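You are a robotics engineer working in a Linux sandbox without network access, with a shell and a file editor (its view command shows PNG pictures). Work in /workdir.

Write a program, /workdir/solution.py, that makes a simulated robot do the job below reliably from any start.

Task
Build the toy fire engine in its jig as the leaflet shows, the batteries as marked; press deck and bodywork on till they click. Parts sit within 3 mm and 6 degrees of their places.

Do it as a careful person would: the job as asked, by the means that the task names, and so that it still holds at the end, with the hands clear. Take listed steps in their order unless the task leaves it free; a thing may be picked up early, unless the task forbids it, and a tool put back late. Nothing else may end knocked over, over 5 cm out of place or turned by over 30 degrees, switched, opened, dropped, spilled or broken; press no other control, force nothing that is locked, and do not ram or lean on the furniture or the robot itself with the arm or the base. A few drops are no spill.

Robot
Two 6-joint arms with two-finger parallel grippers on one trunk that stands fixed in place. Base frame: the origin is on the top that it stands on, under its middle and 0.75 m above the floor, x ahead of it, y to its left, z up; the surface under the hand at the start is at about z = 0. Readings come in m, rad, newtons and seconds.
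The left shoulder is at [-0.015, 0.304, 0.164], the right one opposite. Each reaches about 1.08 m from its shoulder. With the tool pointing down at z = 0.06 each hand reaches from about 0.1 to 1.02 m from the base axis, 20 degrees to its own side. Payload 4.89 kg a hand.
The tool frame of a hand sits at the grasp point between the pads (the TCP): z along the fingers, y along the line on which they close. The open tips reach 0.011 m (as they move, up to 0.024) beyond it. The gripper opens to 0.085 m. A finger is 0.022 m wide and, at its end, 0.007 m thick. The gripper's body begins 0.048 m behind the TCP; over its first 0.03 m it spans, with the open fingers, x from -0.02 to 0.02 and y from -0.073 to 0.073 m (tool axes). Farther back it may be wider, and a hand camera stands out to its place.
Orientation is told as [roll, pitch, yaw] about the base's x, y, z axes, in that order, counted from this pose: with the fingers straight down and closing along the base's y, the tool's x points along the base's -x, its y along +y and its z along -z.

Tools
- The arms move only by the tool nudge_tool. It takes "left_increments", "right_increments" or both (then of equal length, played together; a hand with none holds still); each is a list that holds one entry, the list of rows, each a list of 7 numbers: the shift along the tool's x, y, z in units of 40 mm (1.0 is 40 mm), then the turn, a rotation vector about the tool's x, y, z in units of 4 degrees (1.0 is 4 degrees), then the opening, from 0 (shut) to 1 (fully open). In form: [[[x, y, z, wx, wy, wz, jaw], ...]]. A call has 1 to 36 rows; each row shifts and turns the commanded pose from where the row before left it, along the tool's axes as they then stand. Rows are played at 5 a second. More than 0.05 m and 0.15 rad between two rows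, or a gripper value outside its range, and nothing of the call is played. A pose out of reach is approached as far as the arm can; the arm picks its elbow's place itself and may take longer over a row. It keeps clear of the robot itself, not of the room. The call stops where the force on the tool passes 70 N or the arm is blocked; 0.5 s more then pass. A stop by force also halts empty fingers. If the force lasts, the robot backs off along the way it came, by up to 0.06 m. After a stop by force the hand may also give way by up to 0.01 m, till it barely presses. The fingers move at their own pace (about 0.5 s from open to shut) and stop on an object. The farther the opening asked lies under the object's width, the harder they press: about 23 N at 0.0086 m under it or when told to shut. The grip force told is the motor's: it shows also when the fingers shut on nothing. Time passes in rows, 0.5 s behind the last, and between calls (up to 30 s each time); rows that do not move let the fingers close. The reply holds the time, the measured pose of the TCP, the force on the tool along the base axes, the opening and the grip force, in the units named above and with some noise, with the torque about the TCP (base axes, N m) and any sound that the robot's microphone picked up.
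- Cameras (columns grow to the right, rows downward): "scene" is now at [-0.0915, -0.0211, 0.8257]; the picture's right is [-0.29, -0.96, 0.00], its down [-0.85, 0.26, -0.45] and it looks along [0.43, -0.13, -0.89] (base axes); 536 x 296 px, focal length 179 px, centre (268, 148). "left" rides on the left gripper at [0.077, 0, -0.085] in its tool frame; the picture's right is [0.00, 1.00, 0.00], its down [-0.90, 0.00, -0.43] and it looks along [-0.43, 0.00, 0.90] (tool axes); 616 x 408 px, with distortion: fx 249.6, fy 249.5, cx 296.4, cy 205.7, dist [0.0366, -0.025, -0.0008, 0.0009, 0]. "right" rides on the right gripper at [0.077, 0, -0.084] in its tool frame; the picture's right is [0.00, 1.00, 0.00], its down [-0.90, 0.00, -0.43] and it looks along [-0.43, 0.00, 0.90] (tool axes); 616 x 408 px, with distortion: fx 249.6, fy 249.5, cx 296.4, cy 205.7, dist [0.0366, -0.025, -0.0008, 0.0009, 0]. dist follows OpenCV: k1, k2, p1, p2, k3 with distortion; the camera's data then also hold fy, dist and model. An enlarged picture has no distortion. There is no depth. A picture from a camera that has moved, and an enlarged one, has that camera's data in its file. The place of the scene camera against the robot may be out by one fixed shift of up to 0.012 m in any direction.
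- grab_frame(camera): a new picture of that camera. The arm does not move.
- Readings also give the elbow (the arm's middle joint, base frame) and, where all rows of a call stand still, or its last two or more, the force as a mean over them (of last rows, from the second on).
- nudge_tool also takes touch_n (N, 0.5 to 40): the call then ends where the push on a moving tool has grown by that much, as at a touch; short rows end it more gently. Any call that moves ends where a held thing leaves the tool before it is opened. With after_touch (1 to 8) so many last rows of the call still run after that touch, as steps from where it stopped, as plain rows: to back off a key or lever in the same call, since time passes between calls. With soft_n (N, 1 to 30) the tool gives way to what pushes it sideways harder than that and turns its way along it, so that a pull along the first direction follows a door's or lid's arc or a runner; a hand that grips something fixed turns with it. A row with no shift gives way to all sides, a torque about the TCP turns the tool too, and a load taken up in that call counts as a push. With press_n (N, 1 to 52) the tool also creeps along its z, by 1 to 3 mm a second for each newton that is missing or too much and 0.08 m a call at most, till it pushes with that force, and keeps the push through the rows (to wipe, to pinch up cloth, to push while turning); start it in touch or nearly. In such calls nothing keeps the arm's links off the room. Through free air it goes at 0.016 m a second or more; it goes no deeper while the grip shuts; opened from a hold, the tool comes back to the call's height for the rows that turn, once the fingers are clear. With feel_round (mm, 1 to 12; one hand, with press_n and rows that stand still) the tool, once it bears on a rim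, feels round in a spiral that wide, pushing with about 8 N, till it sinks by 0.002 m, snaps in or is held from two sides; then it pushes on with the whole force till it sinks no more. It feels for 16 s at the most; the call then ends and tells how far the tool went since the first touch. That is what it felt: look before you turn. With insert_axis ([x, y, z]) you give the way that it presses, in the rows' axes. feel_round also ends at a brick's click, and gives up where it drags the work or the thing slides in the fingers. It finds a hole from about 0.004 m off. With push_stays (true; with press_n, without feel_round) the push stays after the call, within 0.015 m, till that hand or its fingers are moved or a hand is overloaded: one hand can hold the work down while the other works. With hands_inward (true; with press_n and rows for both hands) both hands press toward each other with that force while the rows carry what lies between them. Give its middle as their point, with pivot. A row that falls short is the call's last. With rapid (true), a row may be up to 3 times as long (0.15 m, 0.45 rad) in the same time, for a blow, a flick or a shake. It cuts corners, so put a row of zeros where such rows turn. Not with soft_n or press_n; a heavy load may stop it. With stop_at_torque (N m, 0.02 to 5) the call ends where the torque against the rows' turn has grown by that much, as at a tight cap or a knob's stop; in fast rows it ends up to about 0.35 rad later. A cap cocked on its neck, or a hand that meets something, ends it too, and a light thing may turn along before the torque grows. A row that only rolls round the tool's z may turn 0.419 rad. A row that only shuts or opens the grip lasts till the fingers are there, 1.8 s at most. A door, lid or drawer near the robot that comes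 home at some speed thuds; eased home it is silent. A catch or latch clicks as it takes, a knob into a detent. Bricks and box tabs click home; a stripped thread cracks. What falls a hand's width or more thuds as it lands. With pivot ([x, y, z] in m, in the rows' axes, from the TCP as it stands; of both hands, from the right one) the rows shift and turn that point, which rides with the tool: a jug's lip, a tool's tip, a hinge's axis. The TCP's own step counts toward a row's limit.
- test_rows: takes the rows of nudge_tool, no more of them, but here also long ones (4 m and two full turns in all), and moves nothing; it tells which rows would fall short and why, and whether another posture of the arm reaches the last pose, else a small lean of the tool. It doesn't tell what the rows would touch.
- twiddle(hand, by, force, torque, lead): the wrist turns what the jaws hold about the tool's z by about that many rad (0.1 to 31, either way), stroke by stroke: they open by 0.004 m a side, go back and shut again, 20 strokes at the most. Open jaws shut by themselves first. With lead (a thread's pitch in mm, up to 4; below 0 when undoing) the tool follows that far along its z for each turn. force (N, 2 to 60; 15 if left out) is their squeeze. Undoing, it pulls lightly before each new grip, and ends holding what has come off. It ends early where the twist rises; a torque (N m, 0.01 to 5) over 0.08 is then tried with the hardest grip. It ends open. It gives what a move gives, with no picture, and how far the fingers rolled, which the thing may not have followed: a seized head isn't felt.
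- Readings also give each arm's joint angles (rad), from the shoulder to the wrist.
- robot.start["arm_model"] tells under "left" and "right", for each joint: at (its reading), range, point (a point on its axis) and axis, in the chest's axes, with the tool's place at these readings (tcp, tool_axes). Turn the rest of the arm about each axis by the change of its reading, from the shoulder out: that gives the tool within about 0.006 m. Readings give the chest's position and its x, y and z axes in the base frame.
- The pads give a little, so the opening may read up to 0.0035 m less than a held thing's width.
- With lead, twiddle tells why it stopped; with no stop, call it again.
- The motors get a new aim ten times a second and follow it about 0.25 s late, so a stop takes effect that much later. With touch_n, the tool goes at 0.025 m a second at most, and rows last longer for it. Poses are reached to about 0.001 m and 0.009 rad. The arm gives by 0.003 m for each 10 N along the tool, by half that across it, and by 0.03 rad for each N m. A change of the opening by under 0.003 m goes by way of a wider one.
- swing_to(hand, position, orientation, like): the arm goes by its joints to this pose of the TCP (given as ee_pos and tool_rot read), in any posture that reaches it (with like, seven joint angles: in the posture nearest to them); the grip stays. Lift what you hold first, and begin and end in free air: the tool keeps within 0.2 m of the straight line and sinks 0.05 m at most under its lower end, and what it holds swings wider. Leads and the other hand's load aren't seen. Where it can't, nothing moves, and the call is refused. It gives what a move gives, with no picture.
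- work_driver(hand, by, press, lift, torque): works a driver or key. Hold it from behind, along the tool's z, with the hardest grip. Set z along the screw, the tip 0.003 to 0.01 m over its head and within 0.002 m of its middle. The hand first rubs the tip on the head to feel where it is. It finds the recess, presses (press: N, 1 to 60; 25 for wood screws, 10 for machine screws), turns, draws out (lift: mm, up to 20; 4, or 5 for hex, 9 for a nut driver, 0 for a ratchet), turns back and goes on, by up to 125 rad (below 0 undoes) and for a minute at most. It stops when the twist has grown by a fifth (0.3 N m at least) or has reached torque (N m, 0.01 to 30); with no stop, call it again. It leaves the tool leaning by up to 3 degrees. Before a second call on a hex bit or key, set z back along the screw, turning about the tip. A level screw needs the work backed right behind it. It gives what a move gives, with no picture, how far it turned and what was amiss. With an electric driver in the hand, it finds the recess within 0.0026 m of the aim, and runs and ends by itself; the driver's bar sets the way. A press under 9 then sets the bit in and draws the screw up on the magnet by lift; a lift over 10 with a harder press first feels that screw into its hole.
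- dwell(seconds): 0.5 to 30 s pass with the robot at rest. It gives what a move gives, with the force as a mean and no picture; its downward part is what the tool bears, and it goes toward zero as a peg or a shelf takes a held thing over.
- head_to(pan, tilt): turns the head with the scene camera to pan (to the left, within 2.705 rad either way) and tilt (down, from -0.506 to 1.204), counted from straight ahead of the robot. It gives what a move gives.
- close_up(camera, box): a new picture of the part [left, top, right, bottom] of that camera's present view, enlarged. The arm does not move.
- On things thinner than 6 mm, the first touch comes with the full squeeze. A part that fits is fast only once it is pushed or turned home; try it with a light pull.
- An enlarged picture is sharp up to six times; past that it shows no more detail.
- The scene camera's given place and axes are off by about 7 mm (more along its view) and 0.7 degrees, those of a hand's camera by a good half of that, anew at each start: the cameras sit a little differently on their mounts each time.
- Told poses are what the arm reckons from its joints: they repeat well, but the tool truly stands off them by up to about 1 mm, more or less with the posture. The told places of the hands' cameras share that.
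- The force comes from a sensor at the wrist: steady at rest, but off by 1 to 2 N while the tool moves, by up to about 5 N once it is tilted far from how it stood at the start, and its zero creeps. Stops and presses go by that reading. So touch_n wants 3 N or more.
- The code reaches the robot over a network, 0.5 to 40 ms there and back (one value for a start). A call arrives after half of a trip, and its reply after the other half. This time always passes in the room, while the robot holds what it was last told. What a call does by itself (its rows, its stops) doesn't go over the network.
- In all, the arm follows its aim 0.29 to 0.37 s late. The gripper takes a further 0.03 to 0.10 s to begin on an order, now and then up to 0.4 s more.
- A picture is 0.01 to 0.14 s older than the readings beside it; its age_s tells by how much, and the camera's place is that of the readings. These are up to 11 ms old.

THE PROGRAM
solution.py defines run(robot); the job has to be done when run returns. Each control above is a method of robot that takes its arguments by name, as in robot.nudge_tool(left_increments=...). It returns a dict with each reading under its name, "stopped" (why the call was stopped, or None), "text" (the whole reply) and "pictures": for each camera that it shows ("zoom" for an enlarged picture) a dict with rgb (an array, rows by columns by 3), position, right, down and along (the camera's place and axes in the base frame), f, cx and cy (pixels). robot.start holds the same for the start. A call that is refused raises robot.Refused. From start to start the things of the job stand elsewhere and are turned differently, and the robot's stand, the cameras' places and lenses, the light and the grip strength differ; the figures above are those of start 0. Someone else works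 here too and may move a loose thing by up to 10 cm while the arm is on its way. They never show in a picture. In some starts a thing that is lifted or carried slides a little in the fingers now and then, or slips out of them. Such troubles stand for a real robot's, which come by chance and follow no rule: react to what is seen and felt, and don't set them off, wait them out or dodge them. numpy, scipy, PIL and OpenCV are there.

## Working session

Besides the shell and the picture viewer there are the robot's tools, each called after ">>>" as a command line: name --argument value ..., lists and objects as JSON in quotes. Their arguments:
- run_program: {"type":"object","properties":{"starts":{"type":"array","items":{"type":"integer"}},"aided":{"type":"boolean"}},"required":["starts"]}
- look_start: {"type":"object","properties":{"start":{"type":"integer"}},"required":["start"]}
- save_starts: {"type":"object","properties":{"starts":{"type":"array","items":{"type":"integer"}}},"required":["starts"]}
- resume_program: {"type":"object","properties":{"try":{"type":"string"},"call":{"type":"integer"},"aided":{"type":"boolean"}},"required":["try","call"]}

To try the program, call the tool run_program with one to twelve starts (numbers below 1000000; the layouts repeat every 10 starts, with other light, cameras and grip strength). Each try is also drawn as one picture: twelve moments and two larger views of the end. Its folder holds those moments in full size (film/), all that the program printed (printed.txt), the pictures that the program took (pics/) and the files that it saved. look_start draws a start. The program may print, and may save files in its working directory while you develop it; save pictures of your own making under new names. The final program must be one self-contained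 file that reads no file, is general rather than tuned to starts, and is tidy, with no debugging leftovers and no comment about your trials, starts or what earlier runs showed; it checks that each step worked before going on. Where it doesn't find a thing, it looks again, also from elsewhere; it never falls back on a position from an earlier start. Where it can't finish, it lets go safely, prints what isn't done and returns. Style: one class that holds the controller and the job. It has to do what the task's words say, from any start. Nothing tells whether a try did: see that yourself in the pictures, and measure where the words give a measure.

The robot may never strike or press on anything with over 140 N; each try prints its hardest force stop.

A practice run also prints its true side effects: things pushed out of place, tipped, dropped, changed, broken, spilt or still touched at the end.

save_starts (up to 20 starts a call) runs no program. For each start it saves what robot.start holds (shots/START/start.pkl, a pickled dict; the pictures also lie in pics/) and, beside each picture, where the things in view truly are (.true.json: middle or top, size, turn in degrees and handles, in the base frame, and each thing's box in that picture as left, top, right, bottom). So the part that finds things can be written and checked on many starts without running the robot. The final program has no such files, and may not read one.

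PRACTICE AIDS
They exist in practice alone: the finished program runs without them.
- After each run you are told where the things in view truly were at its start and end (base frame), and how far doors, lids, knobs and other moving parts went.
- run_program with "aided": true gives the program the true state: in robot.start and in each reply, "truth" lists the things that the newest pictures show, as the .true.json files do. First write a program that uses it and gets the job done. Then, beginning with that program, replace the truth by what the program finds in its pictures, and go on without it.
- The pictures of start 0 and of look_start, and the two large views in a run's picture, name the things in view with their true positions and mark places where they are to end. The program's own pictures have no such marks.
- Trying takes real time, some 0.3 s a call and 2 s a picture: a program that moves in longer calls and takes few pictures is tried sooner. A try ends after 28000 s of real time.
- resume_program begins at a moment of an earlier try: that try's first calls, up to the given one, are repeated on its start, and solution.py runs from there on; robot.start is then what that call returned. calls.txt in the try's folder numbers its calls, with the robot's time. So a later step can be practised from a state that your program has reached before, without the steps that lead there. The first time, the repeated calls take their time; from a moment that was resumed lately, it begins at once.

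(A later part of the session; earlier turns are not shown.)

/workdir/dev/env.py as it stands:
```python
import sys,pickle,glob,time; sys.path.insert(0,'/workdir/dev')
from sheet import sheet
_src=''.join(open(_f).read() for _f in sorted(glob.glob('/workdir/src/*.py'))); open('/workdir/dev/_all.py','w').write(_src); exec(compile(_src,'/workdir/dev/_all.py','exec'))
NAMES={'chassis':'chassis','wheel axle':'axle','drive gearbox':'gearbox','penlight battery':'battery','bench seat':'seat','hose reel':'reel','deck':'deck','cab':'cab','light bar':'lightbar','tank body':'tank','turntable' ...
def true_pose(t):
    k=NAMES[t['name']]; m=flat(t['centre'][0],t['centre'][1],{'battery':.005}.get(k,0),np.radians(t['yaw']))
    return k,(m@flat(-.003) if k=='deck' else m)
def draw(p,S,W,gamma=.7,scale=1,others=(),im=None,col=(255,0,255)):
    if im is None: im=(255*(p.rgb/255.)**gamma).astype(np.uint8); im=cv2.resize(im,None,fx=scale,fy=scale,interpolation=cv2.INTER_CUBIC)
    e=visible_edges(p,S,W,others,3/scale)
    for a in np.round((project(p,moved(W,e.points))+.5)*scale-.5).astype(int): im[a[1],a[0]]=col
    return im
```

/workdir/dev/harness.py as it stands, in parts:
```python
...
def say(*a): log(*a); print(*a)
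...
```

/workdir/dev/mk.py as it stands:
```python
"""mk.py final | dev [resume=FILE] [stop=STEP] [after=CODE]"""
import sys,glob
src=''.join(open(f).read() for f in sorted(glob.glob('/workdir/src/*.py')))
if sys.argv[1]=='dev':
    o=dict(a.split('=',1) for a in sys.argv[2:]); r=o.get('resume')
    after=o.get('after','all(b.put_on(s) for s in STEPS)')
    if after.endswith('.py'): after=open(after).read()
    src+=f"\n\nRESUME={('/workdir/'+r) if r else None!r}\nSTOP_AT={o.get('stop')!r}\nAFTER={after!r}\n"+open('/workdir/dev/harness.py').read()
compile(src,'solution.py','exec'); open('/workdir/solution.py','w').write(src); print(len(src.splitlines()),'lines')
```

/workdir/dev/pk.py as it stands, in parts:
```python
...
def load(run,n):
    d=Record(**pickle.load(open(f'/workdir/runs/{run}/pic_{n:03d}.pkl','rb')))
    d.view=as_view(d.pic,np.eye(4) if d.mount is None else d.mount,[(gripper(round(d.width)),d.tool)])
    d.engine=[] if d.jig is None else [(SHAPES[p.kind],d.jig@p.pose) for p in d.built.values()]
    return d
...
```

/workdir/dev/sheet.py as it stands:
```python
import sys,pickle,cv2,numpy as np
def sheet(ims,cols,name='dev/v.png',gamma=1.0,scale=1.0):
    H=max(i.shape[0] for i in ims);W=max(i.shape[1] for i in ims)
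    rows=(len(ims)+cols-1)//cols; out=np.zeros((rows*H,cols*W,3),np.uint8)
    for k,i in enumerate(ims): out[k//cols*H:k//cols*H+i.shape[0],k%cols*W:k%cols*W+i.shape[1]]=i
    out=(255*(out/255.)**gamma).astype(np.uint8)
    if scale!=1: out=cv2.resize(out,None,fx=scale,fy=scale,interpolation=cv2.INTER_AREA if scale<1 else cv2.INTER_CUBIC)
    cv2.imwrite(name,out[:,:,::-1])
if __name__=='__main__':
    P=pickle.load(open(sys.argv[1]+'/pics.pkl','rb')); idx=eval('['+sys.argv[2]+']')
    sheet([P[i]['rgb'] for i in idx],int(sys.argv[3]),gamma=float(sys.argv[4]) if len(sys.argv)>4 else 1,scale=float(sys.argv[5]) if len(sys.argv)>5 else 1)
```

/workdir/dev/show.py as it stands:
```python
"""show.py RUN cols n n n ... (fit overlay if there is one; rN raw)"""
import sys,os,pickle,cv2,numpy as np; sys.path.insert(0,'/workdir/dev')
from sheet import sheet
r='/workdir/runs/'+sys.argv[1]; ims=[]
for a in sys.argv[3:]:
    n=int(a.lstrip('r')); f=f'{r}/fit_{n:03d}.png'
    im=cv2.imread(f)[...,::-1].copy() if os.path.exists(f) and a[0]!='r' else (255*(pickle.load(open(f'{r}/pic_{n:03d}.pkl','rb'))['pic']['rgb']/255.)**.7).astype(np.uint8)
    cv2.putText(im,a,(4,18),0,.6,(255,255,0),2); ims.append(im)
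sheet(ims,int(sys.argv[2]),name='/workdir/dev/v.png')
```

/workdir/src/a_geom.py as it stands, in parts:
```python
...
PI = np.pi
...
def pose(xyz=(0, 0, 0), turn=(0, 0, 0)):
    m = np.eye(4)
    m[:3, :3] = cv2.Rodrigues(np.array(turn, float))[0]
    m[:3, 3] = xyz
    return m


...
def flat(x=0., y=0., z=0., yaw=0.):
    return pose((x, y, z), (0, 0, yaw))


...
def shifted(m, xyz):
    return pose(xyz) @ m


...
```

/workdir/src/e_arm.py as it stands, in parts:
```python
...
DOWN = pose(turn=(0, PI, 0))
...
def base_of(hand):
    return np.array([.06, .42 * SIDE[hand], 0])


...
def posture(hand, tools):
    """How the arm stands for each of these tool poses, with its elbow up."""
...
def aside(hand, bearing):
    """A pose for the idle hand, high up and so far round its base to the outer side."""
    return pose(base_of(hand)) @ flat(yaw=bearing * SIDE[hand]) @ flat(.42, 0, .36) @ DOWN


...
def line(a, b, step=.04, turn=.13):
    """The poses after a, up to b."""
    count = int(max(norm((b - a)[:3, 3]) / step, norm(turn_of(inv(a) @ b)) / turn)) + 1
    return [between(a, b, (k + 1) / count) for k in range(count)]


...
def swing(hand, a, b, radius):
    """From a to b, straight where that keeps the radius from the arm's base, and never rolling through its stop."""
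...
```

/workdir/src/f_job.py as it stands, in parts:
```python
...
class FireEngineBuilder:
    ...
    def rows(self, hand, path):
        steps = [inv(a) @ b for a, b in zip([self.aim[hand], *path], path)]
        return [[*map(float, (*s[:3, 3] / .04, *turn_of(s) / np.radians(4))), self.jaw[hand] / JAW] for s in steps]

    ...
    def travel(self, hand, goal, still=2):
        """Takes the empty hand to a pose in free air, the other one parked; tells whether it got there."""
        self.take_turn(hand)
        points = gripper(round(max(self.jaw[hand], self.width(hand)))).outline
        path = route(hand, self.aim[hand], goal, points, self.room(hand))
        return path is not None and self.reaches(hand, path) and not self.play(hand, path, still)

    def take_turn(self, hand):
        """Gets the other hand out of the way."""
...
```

View /workdir/runs/011_start2/film.png

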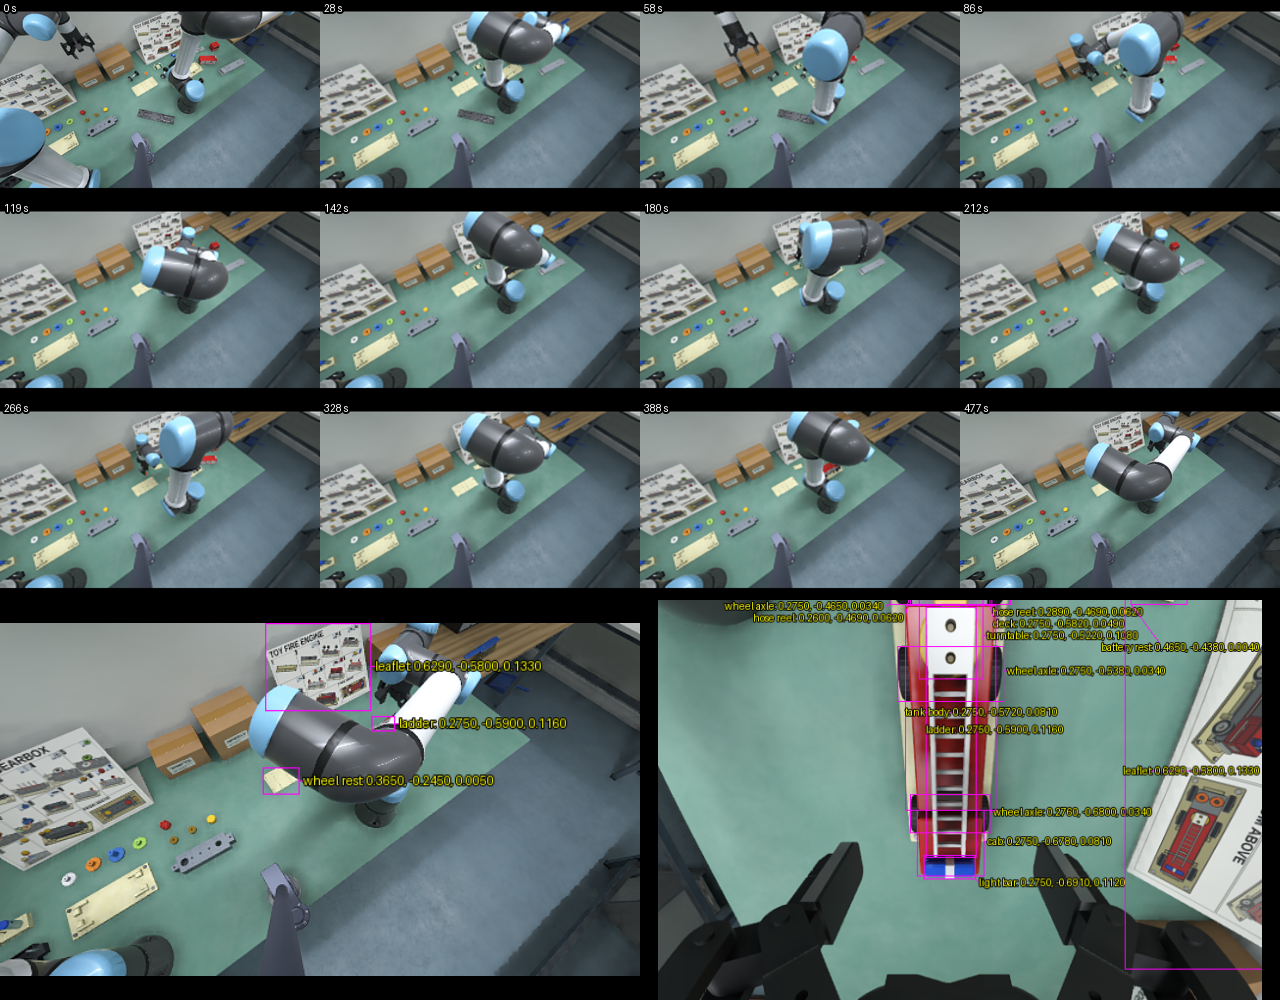

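```bash
cd /workdir && grep -E "calibrate|==|NOTE|TRUE|fit|sound|click|feel" runs/011_start2/log.txt | cut -c1-230 | sed -n '1,22p'; echo; sed -n '/== deck/,/== left reel/p' runs/011_start2/log.txt | cut -c1-250
```

```text
   fit 8 engine d [-0.9, -0.7, -0.8] [-0.1, -0.2, 0.0] q 0.62
   fit 8 engine d [0.9, 0.7, -0.8] [0.1, 0.2, 0.0] q 0.56
   fit 11 engine d [0.6, 0.1, -0.7] [-0.4, 0.0, -0.0] q 0.58
   fit 11 engine d [-0.7, -0.1, -0.6] [0.5, -0.1, -0.0] q 0.54
   fit 14 engine d [0.5, -0.4, -0.6] [0.0, -0.1, -0.0] q 0.62
   fit 14 engine d [-0.5, 0.4, -0.6] [0.0, 0.1, -0.0] q 0.58
   fit 17 engine d [0.7, -0.9, -0.3] [-0.2, 0.1, 0.0] q 0.62
   fit 17 engine d [-0.7, 0.9, -0.3] [0.2, -0.0, 0.1] q 0.57
  calibrate right True [0.1, 0.6, -0.5] [-0.15, 0.09, 0.1] (274.1,-579.8,0.0 y-90.3)
== prepare (call 32, t 42, wall 54)
== chassis (call 32, t 42, wall 59)
   TRUE loose chassis [0.2, -0.1, 0.2] yaw -0.0 tilt 0
   fit 42 chassis d [0.6, 0.0, -0.0] [-0.0, -0.0, 0.0] q 0.48
   fit 42 chassis d [0.5, -0.2, 0.4] [-0.0, 0.2, 0.2] q 0.49
   fit 42 engine d [-0.0, 0.1, -0.0] [0.0, -0.0, -0.0] q 0.69
   TRUE held(tool axes) chassis [0.4, 0.2, -0.0] yaw 0.2 tilt 0
  NOTE chassis entry [-0.4, 0.6, 9.4] F [-0.9, -1.1, -0.6]
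  NOTE chassis down [-0.4, 0.2, -0.2] F [-1.0, -1.1, 1.2]
   fit 49 engine d [-0.0, 0.1, -0.0] [0.0, 0.0, -0.0] q 0.63
   fit 52 engine d [-0.4, 0.4, 0.1] [-0.0, -0.0, 0.0] q 0.64
   fit 49 52 chassis d [-0.4, -0.4, 0.2] [0.1, 0.0, -0.1] q 0.47
   TRUE seated chassis [0.2, -0.1, 0.1] yaw 0.3 tilt 0

== deck (call 175, t 221, wall 214)
  PICK deck right cost 0.7 lean 0 room 6.0 at (104.5,-959.1,0.1 y85.1) goal (274.1,-579.8,31.0 y-90.3)
177 t225.4 nudge r 12  (104.2,-953.3,88.5 y-94.9) F [-0.2, -0.2, -0.8] w72.5 g0 
178 close_up right
   rec 178 deck (104.5,-959.1,0.1 y85.1) -> (106.4,-960.4,0.3 y84.9) q 0.54
   TRUE loose deck [-0.6, -0.3, 0.2] yaw 0.1 tilt 0
180 t226.7 nudge r 2  (106.9,-956.0,60.5 y-94.9) F [-0.2, -0.6, -0.1] w72.5 g0 
181 t229.0 nudge r 3 {'touch_n': 4} (106.8,-955.7,22.7 y-94.9) F [0.1, -0.3, -0.3] w72.5 g0 
182 t230.0 nudge r 1  (106.8,-955.6,22.7 y-94.9) F [-0.1, -0.5, -0.5] w56.0 g19 
184 t237.1 nudge r 32  (275.0,-584.8,81.4 y89.5) F [-0.2, -0.4, -1.0] w56.0 g19 
185 close_up right
   fit 185 deck d [-0.6, 0.2, -0.0] [0.0, -0.3, 0.0] q 0.45
   fit 185 deck d [-0.1, 0.3, -0.7] [0.0, -0.0, 0.2] q 0.49
   fit 185 engine d [-0.0, -0.1, 0.0] [-0.0, 0.0, 0.1] q 0.68
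   TRUE held(tool axes) deck [1.0, 0.0, -0.5] yaw 0.5 tilt 0
186 t238.8 nudge r 2  (274.7,-585.0,76.5 y90.0) F [0.2, -0.5, -1.5] w56.0 g19 
  NOTE deck entry [0.8, -0.4, 23.1] F [0.2, -0.5, -1.5]
187 t242.3 nudge r 14 {'touch_n': 5} (274.5,-585.1,53.3 y90.0) F [-0.1, -1.1, 0.3] w56.0 g19 heard: snap | stopped in row 14 (right hand): TOUCH
  NOTE deck down [0.6, -0.5, -0.1] F [-0.1, -1.1, 0.3]
188 t243.5 nudge r 1  (274.5,-585.1,53.2 y90.0) F [0.4, -0.6, -0.5] w61.5 g0 
189 t244.7 nudge r 3  (274.8,-584.5,109.3 y90.0) F [-0.2, -0.6, -0.3] w61.5 g0 
191 t245.6 nudge r 1  (273.4,-579.5,115.6 y89.5) F [0.0, -0.1, -0.5] w61.5 g0 
192 t247.2 nudge r 1  (273.5,-579.5,116.5 y89.5) F [-0.1, -0.7, -0.7] w0.0 g16 
193 t248.2 nudge r 2  (273.5,-580.0,83.9 y89.5) F [0.1, 0.1, -0.2] w0.0 g16 
194 t250.3 nudge r 15 {'touch_n': 10} (274.0,-580.4,75.9 y89.5) F [0.1, -0.6, 0.1] w0.0 g11 stopped in row 8 (right hand): TOUCH
  NOTE deck press [-0.1, -0.6, -0.2] F [0.1, -0.6, 0.1]
195 t251.9 nudge r 10 {'touch_n': 20} (274.0,-580.4,75.9 y89.5) F [0.3, -0.4, 0.8] w0.0 g11 stopped in row 5 (right hand): TOUCH
  NOTE deck press [-0.1, -0.6, -0.2] F [0.3, -0.4, 0.8]
196 t253.9 nudge r 10 {'touch_n': 30} (274.1,-580.4,75.9 y89.5) F [0.3, -0.8, 1.5] w0.0 g11 stopped in row 7 (right hand): TOUCH
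  NOTE deck press [0.0, -0.6, -0.2] F [0.3, -0.8, 1.5]
197 t256.1 nudge r 10 {'touch_n': 40} (274.2,-580.9,75.8 y89.6) F [0.8, -1.5, 5.4] w0.0 g11 stopped in row 8 (right hand): TOUCH
  NOTE deck press [0.1, -1.1, -0.3] F [0.8, -1.5, 5.4]
198 t257.3 nudge r 3  (273.8,-578.6,114.9 y90.1) F [0.1, -0.3, -0.6] w0.0 g16 
200 t258.8 nudge r 4  (333.9,-578.7,135.0 y90.1) F [-0.1, 0.1, -0.2] w85.3 g0 
201 close_up right
203 t260.3 nudge r 4  (273.7,-578.9,135.7 y90.1) F [-0.1, -0.6, -0.8] w85.3 g0 
204 close_up right
   fit 201 engine d [0.1, -0.2, 0.0] [-0.0, 0.0, 0.0] q 0.50
   fit 204 engine d [0.2, 0.6, -0.0] [-0.0, 0.0, 0.2] q 0.56
   fit 201 204 deck d [-0.4, -0.2, 0.8] [-1.4, 0.0, -0.0] q 0.52
   TRUE seated deck [1.2, 0.9, 0.5] yaw 0.3 tilt 0
== left reel (call 204, t 260, wall 258)
```

```bash
cd /workdir && grep -E "^==|NOTE.*(down|felt)|TRUE held|heard|feel" runs/011_start2/log.txt | cut -c1-200 | sed -e 's/ F \[[^]]*\]//' | awk '/^==/{printf "\n%s:", $2" "$3; next}{sub(/^ +/,""); sub(/NOTE [a-z ]*down/,"down"); sub(/TRUE held.tool axes. [a-z]*/,"held"); printf " | %s",$0}' | cut -c1-420
```

```text
prepare (call:
chassis (call: | held [0.4, 0.2, -0.0] yaw 0.2 tilt 0 | down [-0.4, 0.2, -0.2]
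rear axle: | held [-0.3, 0.4, -0.3] yaw 0.4 tilt 0 | down [-0.2, -0.1, -0.0]
middle axle: | held [0.2, 0.1, -0.3] yaw 0.0 tilt 0 | down [0.8, -0.8, 0.3]
front axle: | held [-1.1, 0.9, -0.2] yaw 0.1 tilt 15 | down [0.3, -0.7, 0.5]
left battery: | held [0.5, 0.5, -1.0] yaw 0.3 tilt 9 | down [0.5, -0.6, -0.5]
right battery: | held [0.6, -0.6, -0.6] yaw 0.1 tilt 11 | down [-0.0, -0.4, 0.6]
gearbox (call: | held [1.0, 0.3, -0.2] yaw 0.2 tilt 0 | down [-0.3, 0.0, -0.4]
deck (call: | held [1.0, 0.0, -0.5] yaw 0.5 tilt 0 | 187 t242.3 nudge r 14 {'touch_n': 5} (274.5,-585.1,53.3 y90.0) w56.0 g19 heard: snap | stopped in row 14 (right hand): TOUCH | down [0.6, -0.5, -0.1]
left reel: | held [-0.1, -0.2, -0.1] yaw 48.1 tilt 0 | down [-0.1, 0.0, -0.6]
right reel: | held [-0.5, -0.2, -0.8] yaw 48.2 tilt 1 | down [-0.3, -0.6, -0.5]
seat (call: | held [0.0, 0.5, -0.9] yaw -0.1 tilt 0 | down [0.1, 0.3, 0.3]
tank (call: | held [0.8, 1.0, -1.0] yaw 0.3 tilt 0 | 276 t348.6 nudge r 7 {'touch_n': 5} (274.5,-573.2,92.0 y-90.3) w56.0 g20 heard: snap | stopped in row 7 (right hand): TOUCH | down [0.2, -0.3, -0.5]
cab (call: | held [-0.0, 0.1, -0.5] yaw 0.4 tilt 0 | 305 t387.8 nudge r 23 {'touch_n': 5} (274.8,-678.9,98.0 y-90.3) w56.0 g19 heard: snap | stopped in row 23 (right hand): TOUCH | down [0.6, -0.2, -0.1]
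turntable (call: | held [-0.7, 0.1, 0.1] yaw 0.1 tilt 0 | 334 t426.0 nudge r 7 {'touch_n': 5} (274.9,-525.1,121.8 y-90.1) w38.0 g19 heard: snap | stopped in row 7 (right hand): TOUCH | down [0.4, 0.2, 0.2]
lightbar (call: | held [-0.2, -0.5, 0.2] yaw 0.4 tilt 1 | 354 t449.2 nudge r 6 {'touch_n': 5} (275.2,-691.0,130.3 y-0.3) w14.0 g21 heard: snap | stopped in row 6 (right hand): TOUCH | down [0.2, -0.3, -0.0]
ladder (call: | held [-0.4, 0.4, -0.1] yaw 0.1 tilt 0 | 374 t471.8 nudge r 7 {'touch_n': 5} (274.4,-550.3,135.8 y-90.1) w26.0 g20 heard: snap | stopped in row 7 (right hand): TOUCH | down [0.1, 0.0, 0.0]
```

```bash
cd /workdir && for s in 4 1; do sed -n '/== prepare/,$p' runs/011_start$s/log.txt | grep -v -E "identify|grab_frame|fit .* engine" | cut -c1-260 | head -32; echo; done; sed -n '/== deck/,$p' runs/011_start0/log.txt | cut -c1-250
```

```text
== prepare (call 32, t 40, wall 64)
== chassis (call 32, t 40, wall 68)
  PICK chassis right cost 0.9 lean 0 room 6.0 at (179.0,111.9,-0.0 y78.7) goal (275.5,-280.3,22.0 y-90.0)
34 t62.9 nudge r 18  (180.0,119.6,89.7 y78.6) F [-0.7, 0.3, 0.3] w71.9 g0 
35 close_up right
   rec 35 chassis (179.0,111.9,-0.0 y78.7) -> (179.7,112.4,-0.4 y78.5) q 0.40
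   TRUE loose chassis [-0.5, 0.6, 0.5] yaw -0.5 tilt 0
37 t64.5 nudge r 2  (180.9,119.6,55.1 y78.6) F [-0.2, 0.0, 0.1] w71.9 g0 
38 t66.7 nudge r 3 {'touch_n': 4} (181.1,120.1,21.4 y78.6) F [-0.4, 0.1, 0.6] w71.9 g0 
39 t67.7 nudge r 1  (181.1,120.3,21.9 y78.6) F [0.3, 0.2, 1.1] w56.1 g40 
41 t72.3 nudge r 31  (255.5,-204.6,93.1 y-30.2) F [0.2, -0.2, -0.3] w45.9 g0 stopped in row 20 (right hand): the held thing left the tool; the commanded pose is now the measured one
43 t74.9 nudge r 10  (287.9,-204.3,250.5 y0.4) F [-0.5, 1.3, 0.2] w85.3 g0 
46 t79.6 nudge r 16  (415.1,-759.7,359.0 y0.2) F [-0.5, 1.7, 0.6] w85.3 g0 
49 t82.1 nudge r 8  (411.6,-519.7,360.1 y0.2) F [-0.1, 0.9, 0.3] w85.3 g0 
52 t84.7 nudge r 8  (412.0,-279.6,358.8 y0.0) F [-0.1, 0.8, 0.0] w85.3 g0 
55 t87.2 nudge r 8  (412.5,-39.9,358.8 y0.0) F [-0.3, 0.8, 0.5] w85.3 g0 
58 t89.3 nudge r 6  (363.5,104.6,347.3 y1.0) F [0.4, 0.5, 0.3] w85.3 g0 
carry failed chassis 59
61 t107.8 nudge r 22  (413.6,-760.3,360.5 y0.0) F [0.2, 1.5, 0.2] w85.3 g0 
64 t110.3 nudge r 8  (413.3,-520.6,359.9 y0.0) F [0.1, 1.1, 0.5] w85.3 g0 
67 t112.8 nudge r 8  (412.8,-280.0,360.4 y0.0) F [0.2, 0.8, 0.3] w85.3 g0 
70 t115.4 nudge r 8  (413.2,-39.9,360.5 y0.0) F [0.1, 1.0, 0.3] w85.3 g0 
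73 t117.5 nudge r 6  (364.1,104.5,349.4 y1.0) F [-0.2, 0.6, 0.3] w85.3 g0 
76 t134.8 nudge r 22  (413.3,-760.6,359.1 y-0.2) F [-0.1, 1.7, 0.5] w85.3 g0 
79 t137.3 nudge r 8  (411.9,-520.3,359.9 y0.1) F [0.3, 0.7, 0.8] w85.3 g0 
82 t139.8 nudge r 8  (412.6,-280.2,359.9 y0.1) F [0.3, 0.8, 0.3] w85.3 g0 
85 t142.3 nudge r 8  (412.4,-40.5,359.5 y0.2) F [0.3, 0.8, 0.7] w85.3 g0 
88 t144.4 nudge r 6  (363.6,104.3,349.1 y1.1) F [0.5, 0.8, 0.0] w85.3 g0 
91 t160.6 nudge r 22  (411.2,-760.6,359.6 y-0.4) F [0.1, 1.7, 0.6] w85.3 g0 
94 t163.1 nudge r 8  (411.6,-520.5,359.2 y-0.1) F [0.0, 1.1, 0.5] w85.3 g0 
97 t165.6 nudge r 8  (411.3,-280.6,359.9 y-0.1) F [0.2, 0.8, 0.4] w85.3 g0 
100 t168.1 nudge r 8  (412.0,-40.4,359.8 y0.0) F [-0.4, 1.0, 0.3] w85.3 g0 

== prepare (call 32, t 40, wall 61)
  PICK lightbar left cost 4.4 lean 10 room 6.0 at (102.4,-289.5,-0.0 y30.8) goal (120.0,-54.0,0.0 y30.0)
33 t63.8 nudge r 31  (-251.1,-702.4,360.9 y-137.5) F [0.7, 0.4, -0.3] w85.1 g0 
35 t71.7 nudge l 36  (306.8,-279.7,169.6 y0.1) F [1.0, -1.8, -3.0] w85.1 g0 
36 t72.8 nudge l 2  (307.1,-279.5,169.7 y0.1) F [1.1, -1.6, -2.9] w85.1 g0 
37 close_up left
39 t75.1 nudge l 7  (285.1,-208.6,157.4 y-1.7) F [1.6, -1.7, -2.9] w85.1 g0 
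40 close_up left
42 t79.5 nudge l 18  (278.2,-248.1,170.3 y83.0) F [1.0, 0.3, -1.3] w85.1 g0 
43 close_up left
45 t85.8 nudge l 27  (262.0,-257.5,191.6 y-82.7) F [-0.2, -0.2, -0.1] w85.1 g0 
46 close_up left
  calibrate left True [5.5, -0.3, -0.8] [-0.47, 0.28, 1.11] (274.5,-280.0,0.0 y-89.7)
48 t89.4 nudge l 14  (104.8,-288.8,93.4 y-149.0) F [0.7, -0.7, -1.3] w60.4 g0 
49 close_up left
   rec 49 lightbar (102.4,-289.5,-0.0 y30.8) -> (104.7,-288.1,0.1 y30.4) q 0.36
   TRUE loose lightbar [-0.5, 0.5, 0.3] yaw 0.6 tilt 0
51 t90.7 nudge l 2  (107.0,-286.6,46.5 y-149.5) F [0.1, -0.4, -1.1] w60.4 g0 
52 t92.5 nudge l 2 {'touch_n': 4} (107.1,-286.7,25.8 y-149.5) F [0.2, -0.7, -0.7] w60.4 g0 
53 t93.6 nudge l 1  (107.1,-286.7,26.0 y-149.5) F [0.3, -0.8, -0.4] w43.9 g23 
55 t97.5 nudge l 16  (122.4,-52.2,33.7 y-150.0) F [0.7, -0.6, -1.1] w43.9 g23 
56 t99.4 nudge l 7 {'touch_n': 4} (122.3,-52.3,25.8 y-150.0) F [0.7, -1.0, 0.1] w43.9 g22 stopped in row 7 (left hand): TOUCH
57 t101.0 nudge l 1  (122.3,-52.3,25.8 y-150.0) F [0.5, -0.3, -1.2] w48.8 g0 
58 t102.5 nudge l 4  (123.0,-52.2,94.7 y-150.0) F [0.1, -0.4, -1.0] w48.8 g0 
== chassis (call 58, t 102, wall 111)
  PICK chassis left cost 0.2 lean 0 room 6.0 at (242.5,29.7,-0.0 y-91.8) goal (274.5,-280.0,22.0 y-89.7)
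60 t109.1 nudge l 11  (242.8,21.2,89.5 y-92.0) F [-0.5, 0.1, 0.0] w72.9 g0 
61 close_up left
   rec 61 chassis (242.5,29.7,-0.0 y-91.8) -> (243.8,29.8,-0.0 y-92.9) q 0.51
   rec 61 battery (436.1,-83.9,5.0 y1.5) -> (438.6,-89.1,5.0 y0.7) q 0.60
   rec 61 seat (165.1,-115.2,0.0 y-45.6) -> (162.8,-114.5,-0.0 y-45.2) q 0.55
   TRUE loose chassis [-0.1, -0.8, 0.2] yaw 0.9 tilt 0

== deck (call 192, t 274, wall 267)
194 t279.6 nudge l 18  (412.8,200.1,361.3 y0.0) F [-1.0, -0.8, -0.6] w84.8 g0 stops so far: 1
195 grab_frame left
197 t282.2 nudge l 8  (412.9,-40.3,360.5 y-0.1) F [-0.8, -0.4, -0.6] w84.8 g0 stops so far: 1
198 grab_frame left
199 t289.1 nudge l 30  (-249.1,703.5,358.4 y137.4) F [-0.4, -0.8, -0.1] w84.8 g0 stops so far: 1
201 t295.4 nudge r 28  (414.7,-279.8,360.6 y-0.1) F [0.6, -0.7, 0.6] w85.2 g0 stops so far: 1
202 grab_frame right
204 t298.0 nudge r 8  (413.0,-519.6,360.9 y0.2) F [0.4, 0.2, 0.9] w85.2 g0 stops so far: 1
205 grab_frame right
207 t300.6 nudge r 8  (413.1,-759.5,359.5 y0.2) F [0.4, -0.3, 0.7] w85.2 g0 stops so far: 1
208 grab_frame right
  identify tank [(0.75, '(367.4,-591.0,-0.0 y88.5)')]
  identify deck [(0.58, '(151.0,-566.5,0.0 y-3.5)')]
  identify ladder [(0.61, '(448.9,-589.2,0.0 y-98.1)')]
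  identify cab [(0.77, '(396.7,-753.7,0.0 y6.7)')]
  identify turntable [(0.6, '(456.3,-379.9,0.0 y-77.8)')]
  identify reel [(0.61, '(272.3,-47.2,0.0 y-0.0)'), (0.57, '(464.9,-287.6,0.0 y0.0)')]
  identify lightbar [(0.54, '(515.1,-540.8,-0.0 y31.5)')]
  identify seat [(0.69, '(423.9,-447.5,0.0 y1.7)')]
  PICK deck right cost 3.1 lean 20 room 6.0 at (151.0,-566.5,0.0 y-3.5) goal (144.0,-126.0,0.0 y90.0)
210 t317.3 nudge r 12  (204.8,-570.1,91.9 y-3.4) F [0.0, -0.8, 1.1] w72.4 g0 stops so far: 1
211 close_up right
   rec 211 deck (151.0,-566.5,0.0 y-3.5) -> (138.6,-554.0,0.1 y-3.2) q 0.28
   TRUE loose deck [-93.9, 11.9, 0.5] yaw -0.5 tilt 0
213 t319.5 nudge r 6  (183.1,-565.9,250.3 y-0.0) F [1.1, -0.5, 1.2] w85.2 g0 stops so far: 1
214 grab_frame right
  identify deck [(0.59, '(58.3,-549.0,0.1 y-3.2)')]
pick failed deck 214
  PICK deck right cost 10.3 lean 50 room 6.0 at (58.3,-549.0,0.1 y-3.2) goal (144.0,-126.0,0.0 y90.0)
216 t322.9 nudge r 6  (120.7,-552.4,94.4 y-3.1) F [1.4, -0.8, 2.0] w72.4 g0 stops so far: 1
217 close_up right
   rec 217 deck (58.3,-549.0,0.1 y-3.2) -> (58.0,-548.7,0.2 y-3.2) q 0.61
   TRUE loose deck [-0.0, -0.1, 0.3] yaw -0.8 tilt 0
218 test_rows right hand would fall short: row 1, 2, 3 (row 1: the arm would meet the robot's body; short by 0.012 m and 0.0 rad; another posture of the arm reaches the last pose)
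pick failed deck 218
  PICK deck right cost 10.7 lean 50 room 6.0 at (58.0,-548.7,0.2 y-3.2) goal (144.0,-126.0,0.0 y90.0)
219 test_rows right hand would fall short: row 24 (row 24: the arm would meet the robot's body; short by 0.003 m and 0.0 rad; no clear posture reaches the last pose from here; it does with the tool turned by [0.175, -0.017, -0.209] rad about the base
pick failed deck 219
  PICK deck right cost 13.3 lean 50 room 6.0 at (58.0,-548.7,0.2 y-3.2) goal (144.0,-126.0,0.0 y90.0)
221 t325.4 nudge r 3  (120.9,-552.4,93.1 y-3.2) F [1.7, -0.4, 1.8] w72.4 g0 stops so far: 1
222 close_up right
   rec 222 deck (58.0,-548.7,0.2 y-3.2) -> (57.7,-548.8,0.3 y-3.2) q 0.61
   TRUE loose deck [0.4, -0.0, 0.2] yaw -0.8 tilt 0
223 test_rows right hand would fall short: row 1, 2, 3 (row 1: the arm would meet the robot's body; short by 0.012 m and 0.017 rad; another posture of the arm reaches the last pose)
pick failed deck 223
  PICK deck right cost 13.7 lean 50 room 6.0 at (57.7,-548.8,0.3 y-3.2) goal (144.0,-126.0,0.0 y90.0)
224 test_rows right hand would fall short: row 24 (row 24: the arm would meet the robot's body; short by 0.003 m and 0.0 rad; no clear posture reaches the last pose from here; it does with the tool turned by [0.175, -0.017, -0.209] rad about the base
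pick failed deck 224
calls 224 t 325.4 wall 327
```

```bash
cd /workdir && grep -E "^6[2-9] " runs/011_start1/log.txt | cut -c1-230; grep -E "^==|NOTE.*(down|felt)|TRUE held|heard|feel|stops so far: 1" runs/011_start0/log.txt | cut -c1-200 | sed -e 's/ F \[[^]]*\]//' | awk '/^==/{printf "\n%s:", $2" "$3; next}{sub(/^ +/,""); sub(/NOTE [a-z ]*down/,"down"); sub(/TRUE held.tool axes. [a-z]*/,"held"); printf " | %s",$0}' | cut -c1-330; echo; sed -n '/== gearbox/,/== deck/p' runs/011_start0/log.txt | cut -c1-330; python - <<'E'
import pickle
for r,n in (('011_start4',44),('011_start1',70)):
    d=pickle.load(open(f'/workdir/runs/{r}/pic_{n:03d}.pkl','rb'))
    print([t for t in d['truth'] if t['name']=='chassis'])
E
```

```text
63 t110.9 nudge l 2  (243.7,21.4,54.6 y-93.0) F [0.3, 0.1, 0.3] w72.9 g0 
64 t113.1 nudge l 3 {'touch_n': 4} (243.5,21.4,21.1 y-93.0) F [0.6, 0.1, 0.4] w72.9 g0 
65 t114.2 nudge l 1  (243.5,21.3,21.9 y-93.0) F [-0.3, 0.0, 2.6] w56.4 g22 
67 t117.3 nudge l 17  (270.0,-235.2,92.1 y-90.2) F [0.0, 0.5, -0.3] w46.9 g0 stopped in row 13 (left hand): the held thing left the tool; the commanded pose is now the measured one
69 t121.4 nudge l 17  (302.9,-232.9,250.1 y0.1) F [1.5, -2.1, -2.4] w85.1 g0 

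prepare (call:
chassis (call: | held [0.7, 0.4, 3.7] yaw -0.5 tilt 2 | down [0.1, 0.4, 3.1] | 45 t93.6 nudge r 3 {'press_n': 10, 'feel_round': 3, 'insert_axis': [-0.0, 0.0, 1.0]} (274.1,-292.1,44.6 y-87.2) w56.8 g23 the right tool went since the first touch: [-0.0011, -0.0036 | NOTE chassis felt [-0.9, -3.8, 1.1]
rear axle: | held [0.6, -0.5, 0.7] yaw -0.1 tilt 0 | down [0.2, -0.4, 1.1]
middle axle: | held [-0.2, 0.3, 0.5] yaw -0.1 tilt 0 | down [0.1, -0.3, -0.4]
front axle: | held [-0.4, -0.1, 0.5] yaw -0.4 tilt 0 | down [1.5, 0.1, 0.0] | 109 t167.1 nudge r 4  (275.0,-381.9,128.7 y-89.6) w85.2 g0 stops so far: 1 | stopped in row 3 (right hand): the arm was blocked (arm near the robot's body); the commanded pose is no | 111 t168.8 nudge r 5  (372.9,-380.2,136.7 y-89.5) w85.2 g0 stops so 
left battery: | 117 t173.5 nudge r 8  (275.0,-234.9,120.2 y-89.5) w85.2 g0 stops so far: 1 | 120 t177.8 nudge r 17  (445.4,-110.2,94.5 y0.7) w30.4 g0 stops so far: 1 | 123 t179.1 nudge r 2  (447.6,-112.6,52.0 y1.7) w30.4 g0 stops so far: 1 | 124 t180.6 nudge r 2 {'touch_n': 4} (447.0,-112.7,34.7 y1.7) w30.4 g0 stops so far: 1 | 
right battery: | 140 t200.6 nudge r 14  (449.1,-158.1,93.9 y1.7) w30.4 g0 stops so far: 1 | 143 t201.9 nudge r 2  (448.9,-158.8,52.5 y1.7) w30.4 g0 stops so far: 1 | 144 t203.4 nudge r 2 {'touch_n': 4} (449.0,-158.6,35.2 y1.7) w30.4 g0 stops so far: 1 | 145 t204.5 nudge r 1  (449.0,-158.6,35.2 y1.7) w14.0 g19 stops so far: 1 | 1
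gearbox (call: | 159 t228.7 nudge r 34  (-247.4,-704.1,361.5 y-137.5) w85.2 g0 stops so far: 1 | 161 t236.6 nudge l 36  (310.6,-279.4,174.3 y-0.0) w85.2 g0 stops so far: 1 | 162 t238.5 nudge l 2  (309.7,-280.0,173.8 y-0.0) w85.2 g0 stops so far: 1 | 165 t241.1 nudge l 7  (286.3,-208.0,157.9 y-1.8) w85.2 g0 stops so far: 1 | 168 
deck (call: | 194 t279.6 nudge l 18  (412.8,200.1,361.3 y0.0) w84.8 g0 stops so far: 1 | 197 t282.2 nudge l 8  (412.9,-40.3,360.5 y-0.1) w84.8 g0 stops so far: 1 | 199 t289.1 nudge l 30  (-249.1,703.5,358.4 y137.4) w84.8 g0 stops so far: 1 | 201 t295.4 nudge r 28  (414.7,-279.8,360.6 y-0.1) w85.2 g0 stops so far: 1 | 204 t298.0 

== gearbox (call 158, t 219, wall 222)
  PICK gearbox left cost 3.3 lean 0 room 6.0 at (91.9,-242.2,-0.0 y-30.6) goal (275.3,-308.7,26.0 y-89.7)
159 t228.7 nudge r 34  (-247.4,-704.1,361.5 y-137.5) F [0.1, -0.1, -0.5] w85.2 g0 stops so far: 1
161 t236.6 nudge l 36  (310.6,-279.4,174.3 y-0.0) F [-1.2, 0.0, -0.6] w85.2 g0 stops so far: 1
162 t238.5 nudge l 2  (309.7,-280.0,173.8 y-0.0) F [-0.7, 0.1, -0.4] w85.2 g0 stops so far: 1
163 close_up left
   fit 163 engine d [0.4, 0.1, 3.4] [-1.3, 0.3, -0.1] q 0.57
165 t241.1 nudge l 7  (286.3,-208.0,157.9 y-1.8) F [-0.4, -1.2, -1.1] w85.2 g0 stops so far: 1
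166 close_up left
   fit 166 engine d [-0.8, -1.9, 2.7] [-1.6, 0.4, -0.2] q 0.55
168 t245.9 nudge l 18  (279.7,-247.4,170.2 y83.1) F [-0.1, -0.9, -1.8] w85.2 g0 stops so far: 1
169 close_up left
   fit 169 engine d [0.2, -0.1, 3.8] [-1.4, 0.2, -0.1] q 0.55
171 t252.5 nudge l 27  (262.3,-256.8,191.8 y-82.3) F [0.3, -0.2, -0.3] w85.2 g0 stops so far: 1
172 close_up left
   fit 172 engine d [-0.6, -0.3, 3.5] [-1.4, 0.4, 0.3] q 0.54
  calibrate left True [0.4, 0.4, 3.9] [-0.61, -0.48, 2.53] (275.2,-279.7,0.0 y-89.7)
174 t255.8 nudge l 10  (87.6,-240.2,93.6 y-30.6) F [-0.2, -0.8, 0.2] w42.0 g0 stops so far: 1
175 close_up left
   rec 175 gearbox (91.9,-242.2,-0.0 y-30.6) -> (90.3,-240.4,0.0 y-33.6) q 0.60
   TRUE loose gearbox [0.1, -0.7, 0.3] yaw 2.6 tilt 0
177 t257.1 nudge l 2  (85.6,-238.0,53.4 y-33.5) F [-0.4, -0.3, 0.1] w42.0 g0 stops so far: 1
178 t258.8 nudge l 2 {'touch_n': 4} (85.7,-237.3,31.7 y-33.5) F [0.0, -0.5, 0.2] w42.0 g0 stops so far: 1
179 t259.8 nudge l 1  (85.7,-237.3,32.0 y-33.5) F [-0.3, -0.5, 0.8] w26.0 g21 stops so far: 1
181 t263.9 nudge l 17  (275.2,-303.3,71.8 y-89.6) F [-0.3, -0.6, -0.5] w26.0 g21 stops so far: 1
182 close_up left
   fit 182 gearbox d [-1.0, 0.1, 0.0] [0.0, 0.0, 0.0] q 0.23
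   fit 182 gearbox d [3.0, 0.5, -0.8] [0.0, 0.2, 1.4] q 0.34
   fit 182 engine d [-0.4, 1.8, -0.2] [-0.0, 0.0, -0.4] q 0.21
   TRUE held(tool axes) gearbox [-0.1, 0.8, 0.6] yaw 0.6 tilt 0
183 t265.5 nudge l 2  (275.5,-303.2,66.3 y-89.6) F [0.2, -0.9, -0.4] w26.0 g21 stops so far: 1
  NOTE gearbox entry [0.2, -0.1, 8.3] F [0.2, -0.9, -0.4]
184 t267.5 nudge l 6 {'touch_n': 5} (275.3,-303.5,58.0 y-89.7) F [0.6, -0.6, 0.5] w26.0 g20 stops so far: 1 | stopped in row 6 (left hand): TOUCH
  NOTE gearbox down [0.0, -0.4, 0.0] F [0.6, -0.6, 0.5]
185 t268.7 nudge l 1  (275.3,-303.4,57.9 y-89.7) F [0.6, -0.4, 0.0] w31.2 g0 stops so far: 1
186 t270.0 nudge l 3  (275.5,-303.5,98.7 y-89.7) F [-0.2, 0.1, -0.6] w31.2 g0 stops so far: 1
188 t272.1 nudge l 4  (215.5,-304.1,118.9 y-89.7) F [-0.5, -0.6, -0.4] w84.8 g0 stops so far: 1
189 close_up left
191 t273.8 nudge l 5  (335.8,-303.1,118.7 y-89.7) F [-0.7, -0.9, -0.3] w84.8 g0 stops so far: 1
192 close_up left
   fit 189 engine d [1.2, -0.1, 0.2] [0.0, -0.0, -0.4] q 0.18
   fit 192 engine d [-0.2, -0.2, -0.1] [0.0, -0.0, -0.4] q 0.16
   fit 189 192 gearbox d [-0.1, 0.0, -2.1] [-0.3, 3.5, -0.6] q 0.31
   TRUE seated gearbox [0.3, 0.7, 0.3] yaw 0.7 tilt 0
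== deck (call 192, t 274, wall 267)
[{'name': 'chassis', 'centre': [0.251, -0.18, 0.04], 'size': [0.26, 0.056, 0.03], 'yaw': -27.0, 'tilt': 7, 'foot_top_z': [0.021, 0.059]}]
[{'name': 'chassis', 'centre': [0.256, -0.2, 0.044], 'size': [0.26, 0.056, 0.03], 'yaw': -102.0, 'tilt': 0, 'foot_top_z': [0.029, 0.059]}]
```

```bash
cd /workdir && grep -E "fit .* engine|calibrate" runs/011_start0/log.txt | head -9; grep -E "fit .* engine|calibrate" runs/011_start1/log.txt | head -14; grep -E "fit .* engine|calibrate" runs/011_start4/log.txt | head -9; sed -n '/^10[4-9] /p' runs/011_start0/log.txt | cut -c1-300; python dev/show.py 011_start0 2 163 169 182 189
```

```text
   fit 8 engine d [-0.8, 0.5, 3.9] [0.2, 0.2, 0.0] q 0.64
   fit 8 engine d [2.6, -0.5, 3.8] [-0.1, -0.1, 0.0] q 0.58
   fit 11 engine d [4.7, -1.5, 5.0] [-0.1, 0.1, -0.0] q 0.55
   fit 11 engine d [-4.6, 1.5, 5.0] [0.1, -0.0, -0.1] q 0.50
   fit 14 engine d [-2.2, -0.7, 4.3] [-0.1, 0.1, -0.0] q 0.63
   fit 14 engine d [2.2, 0.7, 4.3] [0.1, -0.0, -0.0] q 0.57
   fit 17 engine d [-2.0, -0.1, 4.1] [0.1, -0.1, 0.1] q 0.64
   fit 17 engine d [2.0, 0.1, 4.1] [-0.1, 0.1, 0.1] q 0.58
  calibrate right True [-1.3, -2.3, 4.1] [0.06, -0.09, -0.07] (275.2,-279.7,0.0 y-89.7)
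   fit 8 engine d [2.1, 0.9, -3.5] [-0.3, -0.1, 0.0] q 0.64
   fit 8 engine d [-2.0, -0.9, -3.5] [0.3, 0.1, 0.0] q 0.59
   fit 11 engine d [0.7, 1.2, -2.3] [-0.4, -0.3, -0.1] q 0.53
   fit 11 engine d [-0.7, -1.1, -2.3] [0.4, 0.3, -0.6] q 0.48
   fit 14 engine d [2.1, 0.4, -3.3] [0.1, -0.0, 0.1] q 0.63
   fit 14 engine d [-2.0, -0.4, -3.4] [-0.1, 0.1, 0.1] q 0.59
   fit 17 engine d [1.4, -0.2, -3.5] [-0.2, 0.0, 0.0] q 0.64
   fit 17 engine d [-1.4, 0.2, -3.5] [0.2, 0.0, 0.0] q 0.59
  calibrate right True [-0.8, -3.3, -3.5] [-0.16, 0.17, -0.02] (274.5,-280.0,0.0 y-89.7)
   fit 37 engine d [-0.3, 0.3, -1.0] [-0.5, -0.4, 0.1] q 0.64
   fit 40 engine d [-0.5, 0.2, 2.5] [-1.2, -0.4, -0.2] q 0.59
   fit 43 engine d [-0.6, -0.4, -0.7] [0.2, -0.4, 0.0] q 0.64
   fit 46 engine d [1.0, 0.5, -1.9] [-0.6, 0.2, 0.3] q 0.63
  calibrate left True [5.5, -0.3, -0.8] [-0.47, 0.28, 1.11] (274.5,-280.0,0.0 y-89.7)
   fit 8 engine d [-2.7, -0.2, 6.2] [-0.0, 0.2, -0.0] q 0.60
   fit 8 engine d [2.6, 0.2, 6.2] [0.1, -0.2, -0.0] q 0.54
   fit 11 engine d [-2.1, -2.1, 6.4] [0.1, 0.3, 0.1] q 0.51
   fit 11 engine d [2.1, 2.1, 6.4] [-0.1, -0.2, 0.1] q 0.46
   fit 14 engine d [-3.5, 0.2, 6.6] [-0.3, -0.1, -0.1] q 0.58
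   fit 14 engine d [3.4, -0.2, 6.6] [0.3, 0.1, -0.1] q 0.53
   fit 17 engine d [-3.3, 0.3, 6.8] [0.2, -0.0, 0.0] q 0.58
   fit 17 engine d [3.3, -0.3, 6.8] [-0.2, 0.0, 0.0] q 0.54
  calibrate right True [-0.8, -0.2, 6.5] [-0.01, -0.25, 0.04] (275.5,-280.3,0.0 y-90.0)
104 t160.9 nudge r 2  (312.3,-380.9,84.0 y-89.6) F [-0.2, -0.2, -0.5] w13.6 g20 
105 t163.4 nudge r 9 {'touch_n': 5} (312.7,-381.2,71.0 y-89.6) F [0.0, 0.1, 1.1] w13.6 g19 stopped in row 9 (right hand): TOUCH
106 t164.7 nudge r 1  (312.7,-381.2,71.0 y-89.6) F [-0.6, -0.5, 0.6] w18.8 g0 
107 t165.9 nudge r 3  (312.0,-380.9,116.9 y-89.6) F [0.0, 0.2, -0.9] w18.8 g0 
109 t167.1 nudge r 4  (275.0,-381.9,128.7 y-89.6) F [-1.2, 0.0, 0.6] w85.2 g0 stops so far: 1 | stopped in row 3 (right hand): the arm was blocked (arm near the robot's body); the commanded pose is now the measured one
```

View /workdir/dev/v.png

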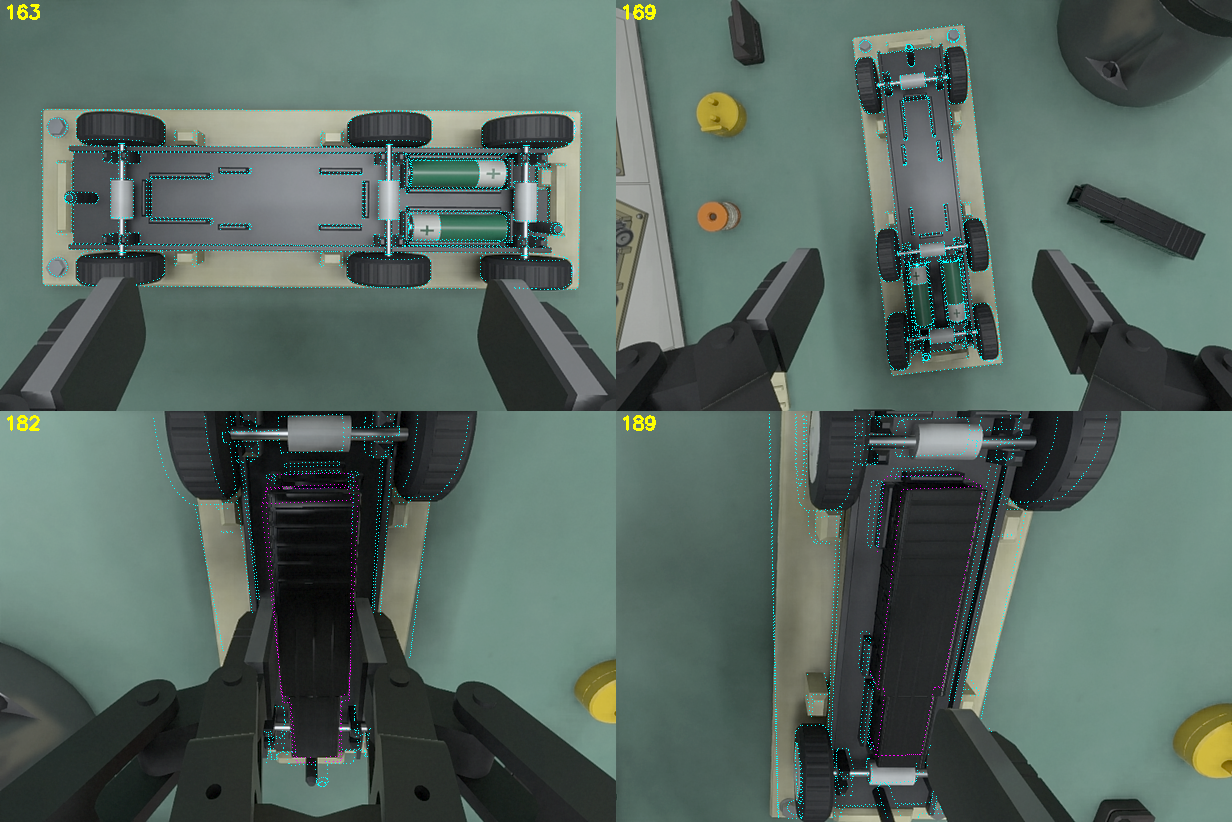

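```bash
cd /workdir && cat > dev/reach.py <<'E'
rng=np.random.default_rng(int(abs(b.now['right_ee_pos'][0])*1e4)); out=[]
hand='right'; b.take_turn(hand); b.travel(hand,aside(hand,0.)); home=b.aim[hand]; t0=time.time()
while len(out)<330 and time.time()-t0<400:
    r=rng.uniform(.1,.3); a=rng.uniform(-1.7,1.7); lean=np.radians(rng.choice([0,0,10,20,30,40,50]))*rng.choice([-1,1]); roll=rng.choice([0,0,0,.3,-.3])
    T=pose(base_of(hand))@flat(yaw=a)@flat(r,0,rng.choice([.025,.025,.06,.1,.14,.2]),rng.uniform(-PI,PI))@pose(turn=(0,lean,0))@pose(turn=(roll,0,0))@DOWN
    arm=posture(hand,T[None])
    if not(arm.radius>.15 and arm.span>.15 and abs(arm.roll)<2.98): continue
    w=int(rng.choice([20,40,72,85])); b.jaw[hand]=w
    far=shifted(T,(.2*np.cos(a),.2*np.sin(a),.05))
    path=swing(hand,home,far,.33)[::-4][::-1]+line(far,T,.05)
    try: rep=b.robot.test_rows(right_increments=[b.rows(hand,path)])
    except b.robot.Refused as e: continue
    out.append((T,w,len(path),{k:v for k,v in rep.items() if 'fall short' in k}))
pickle.dump(out,open('reach.pkl','wb')); say(len(out))
E
python - <<'E'
import pickle,sys
exec(open('/workdir/dev/env.py').read())
pickle.dump({},open('/workdir/runs/state_000.pkl','wb'))
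E
python dev/mk.py dev resume=runs/state_000.pkl after=dev/reach.py
```

```text
1497 lines
```

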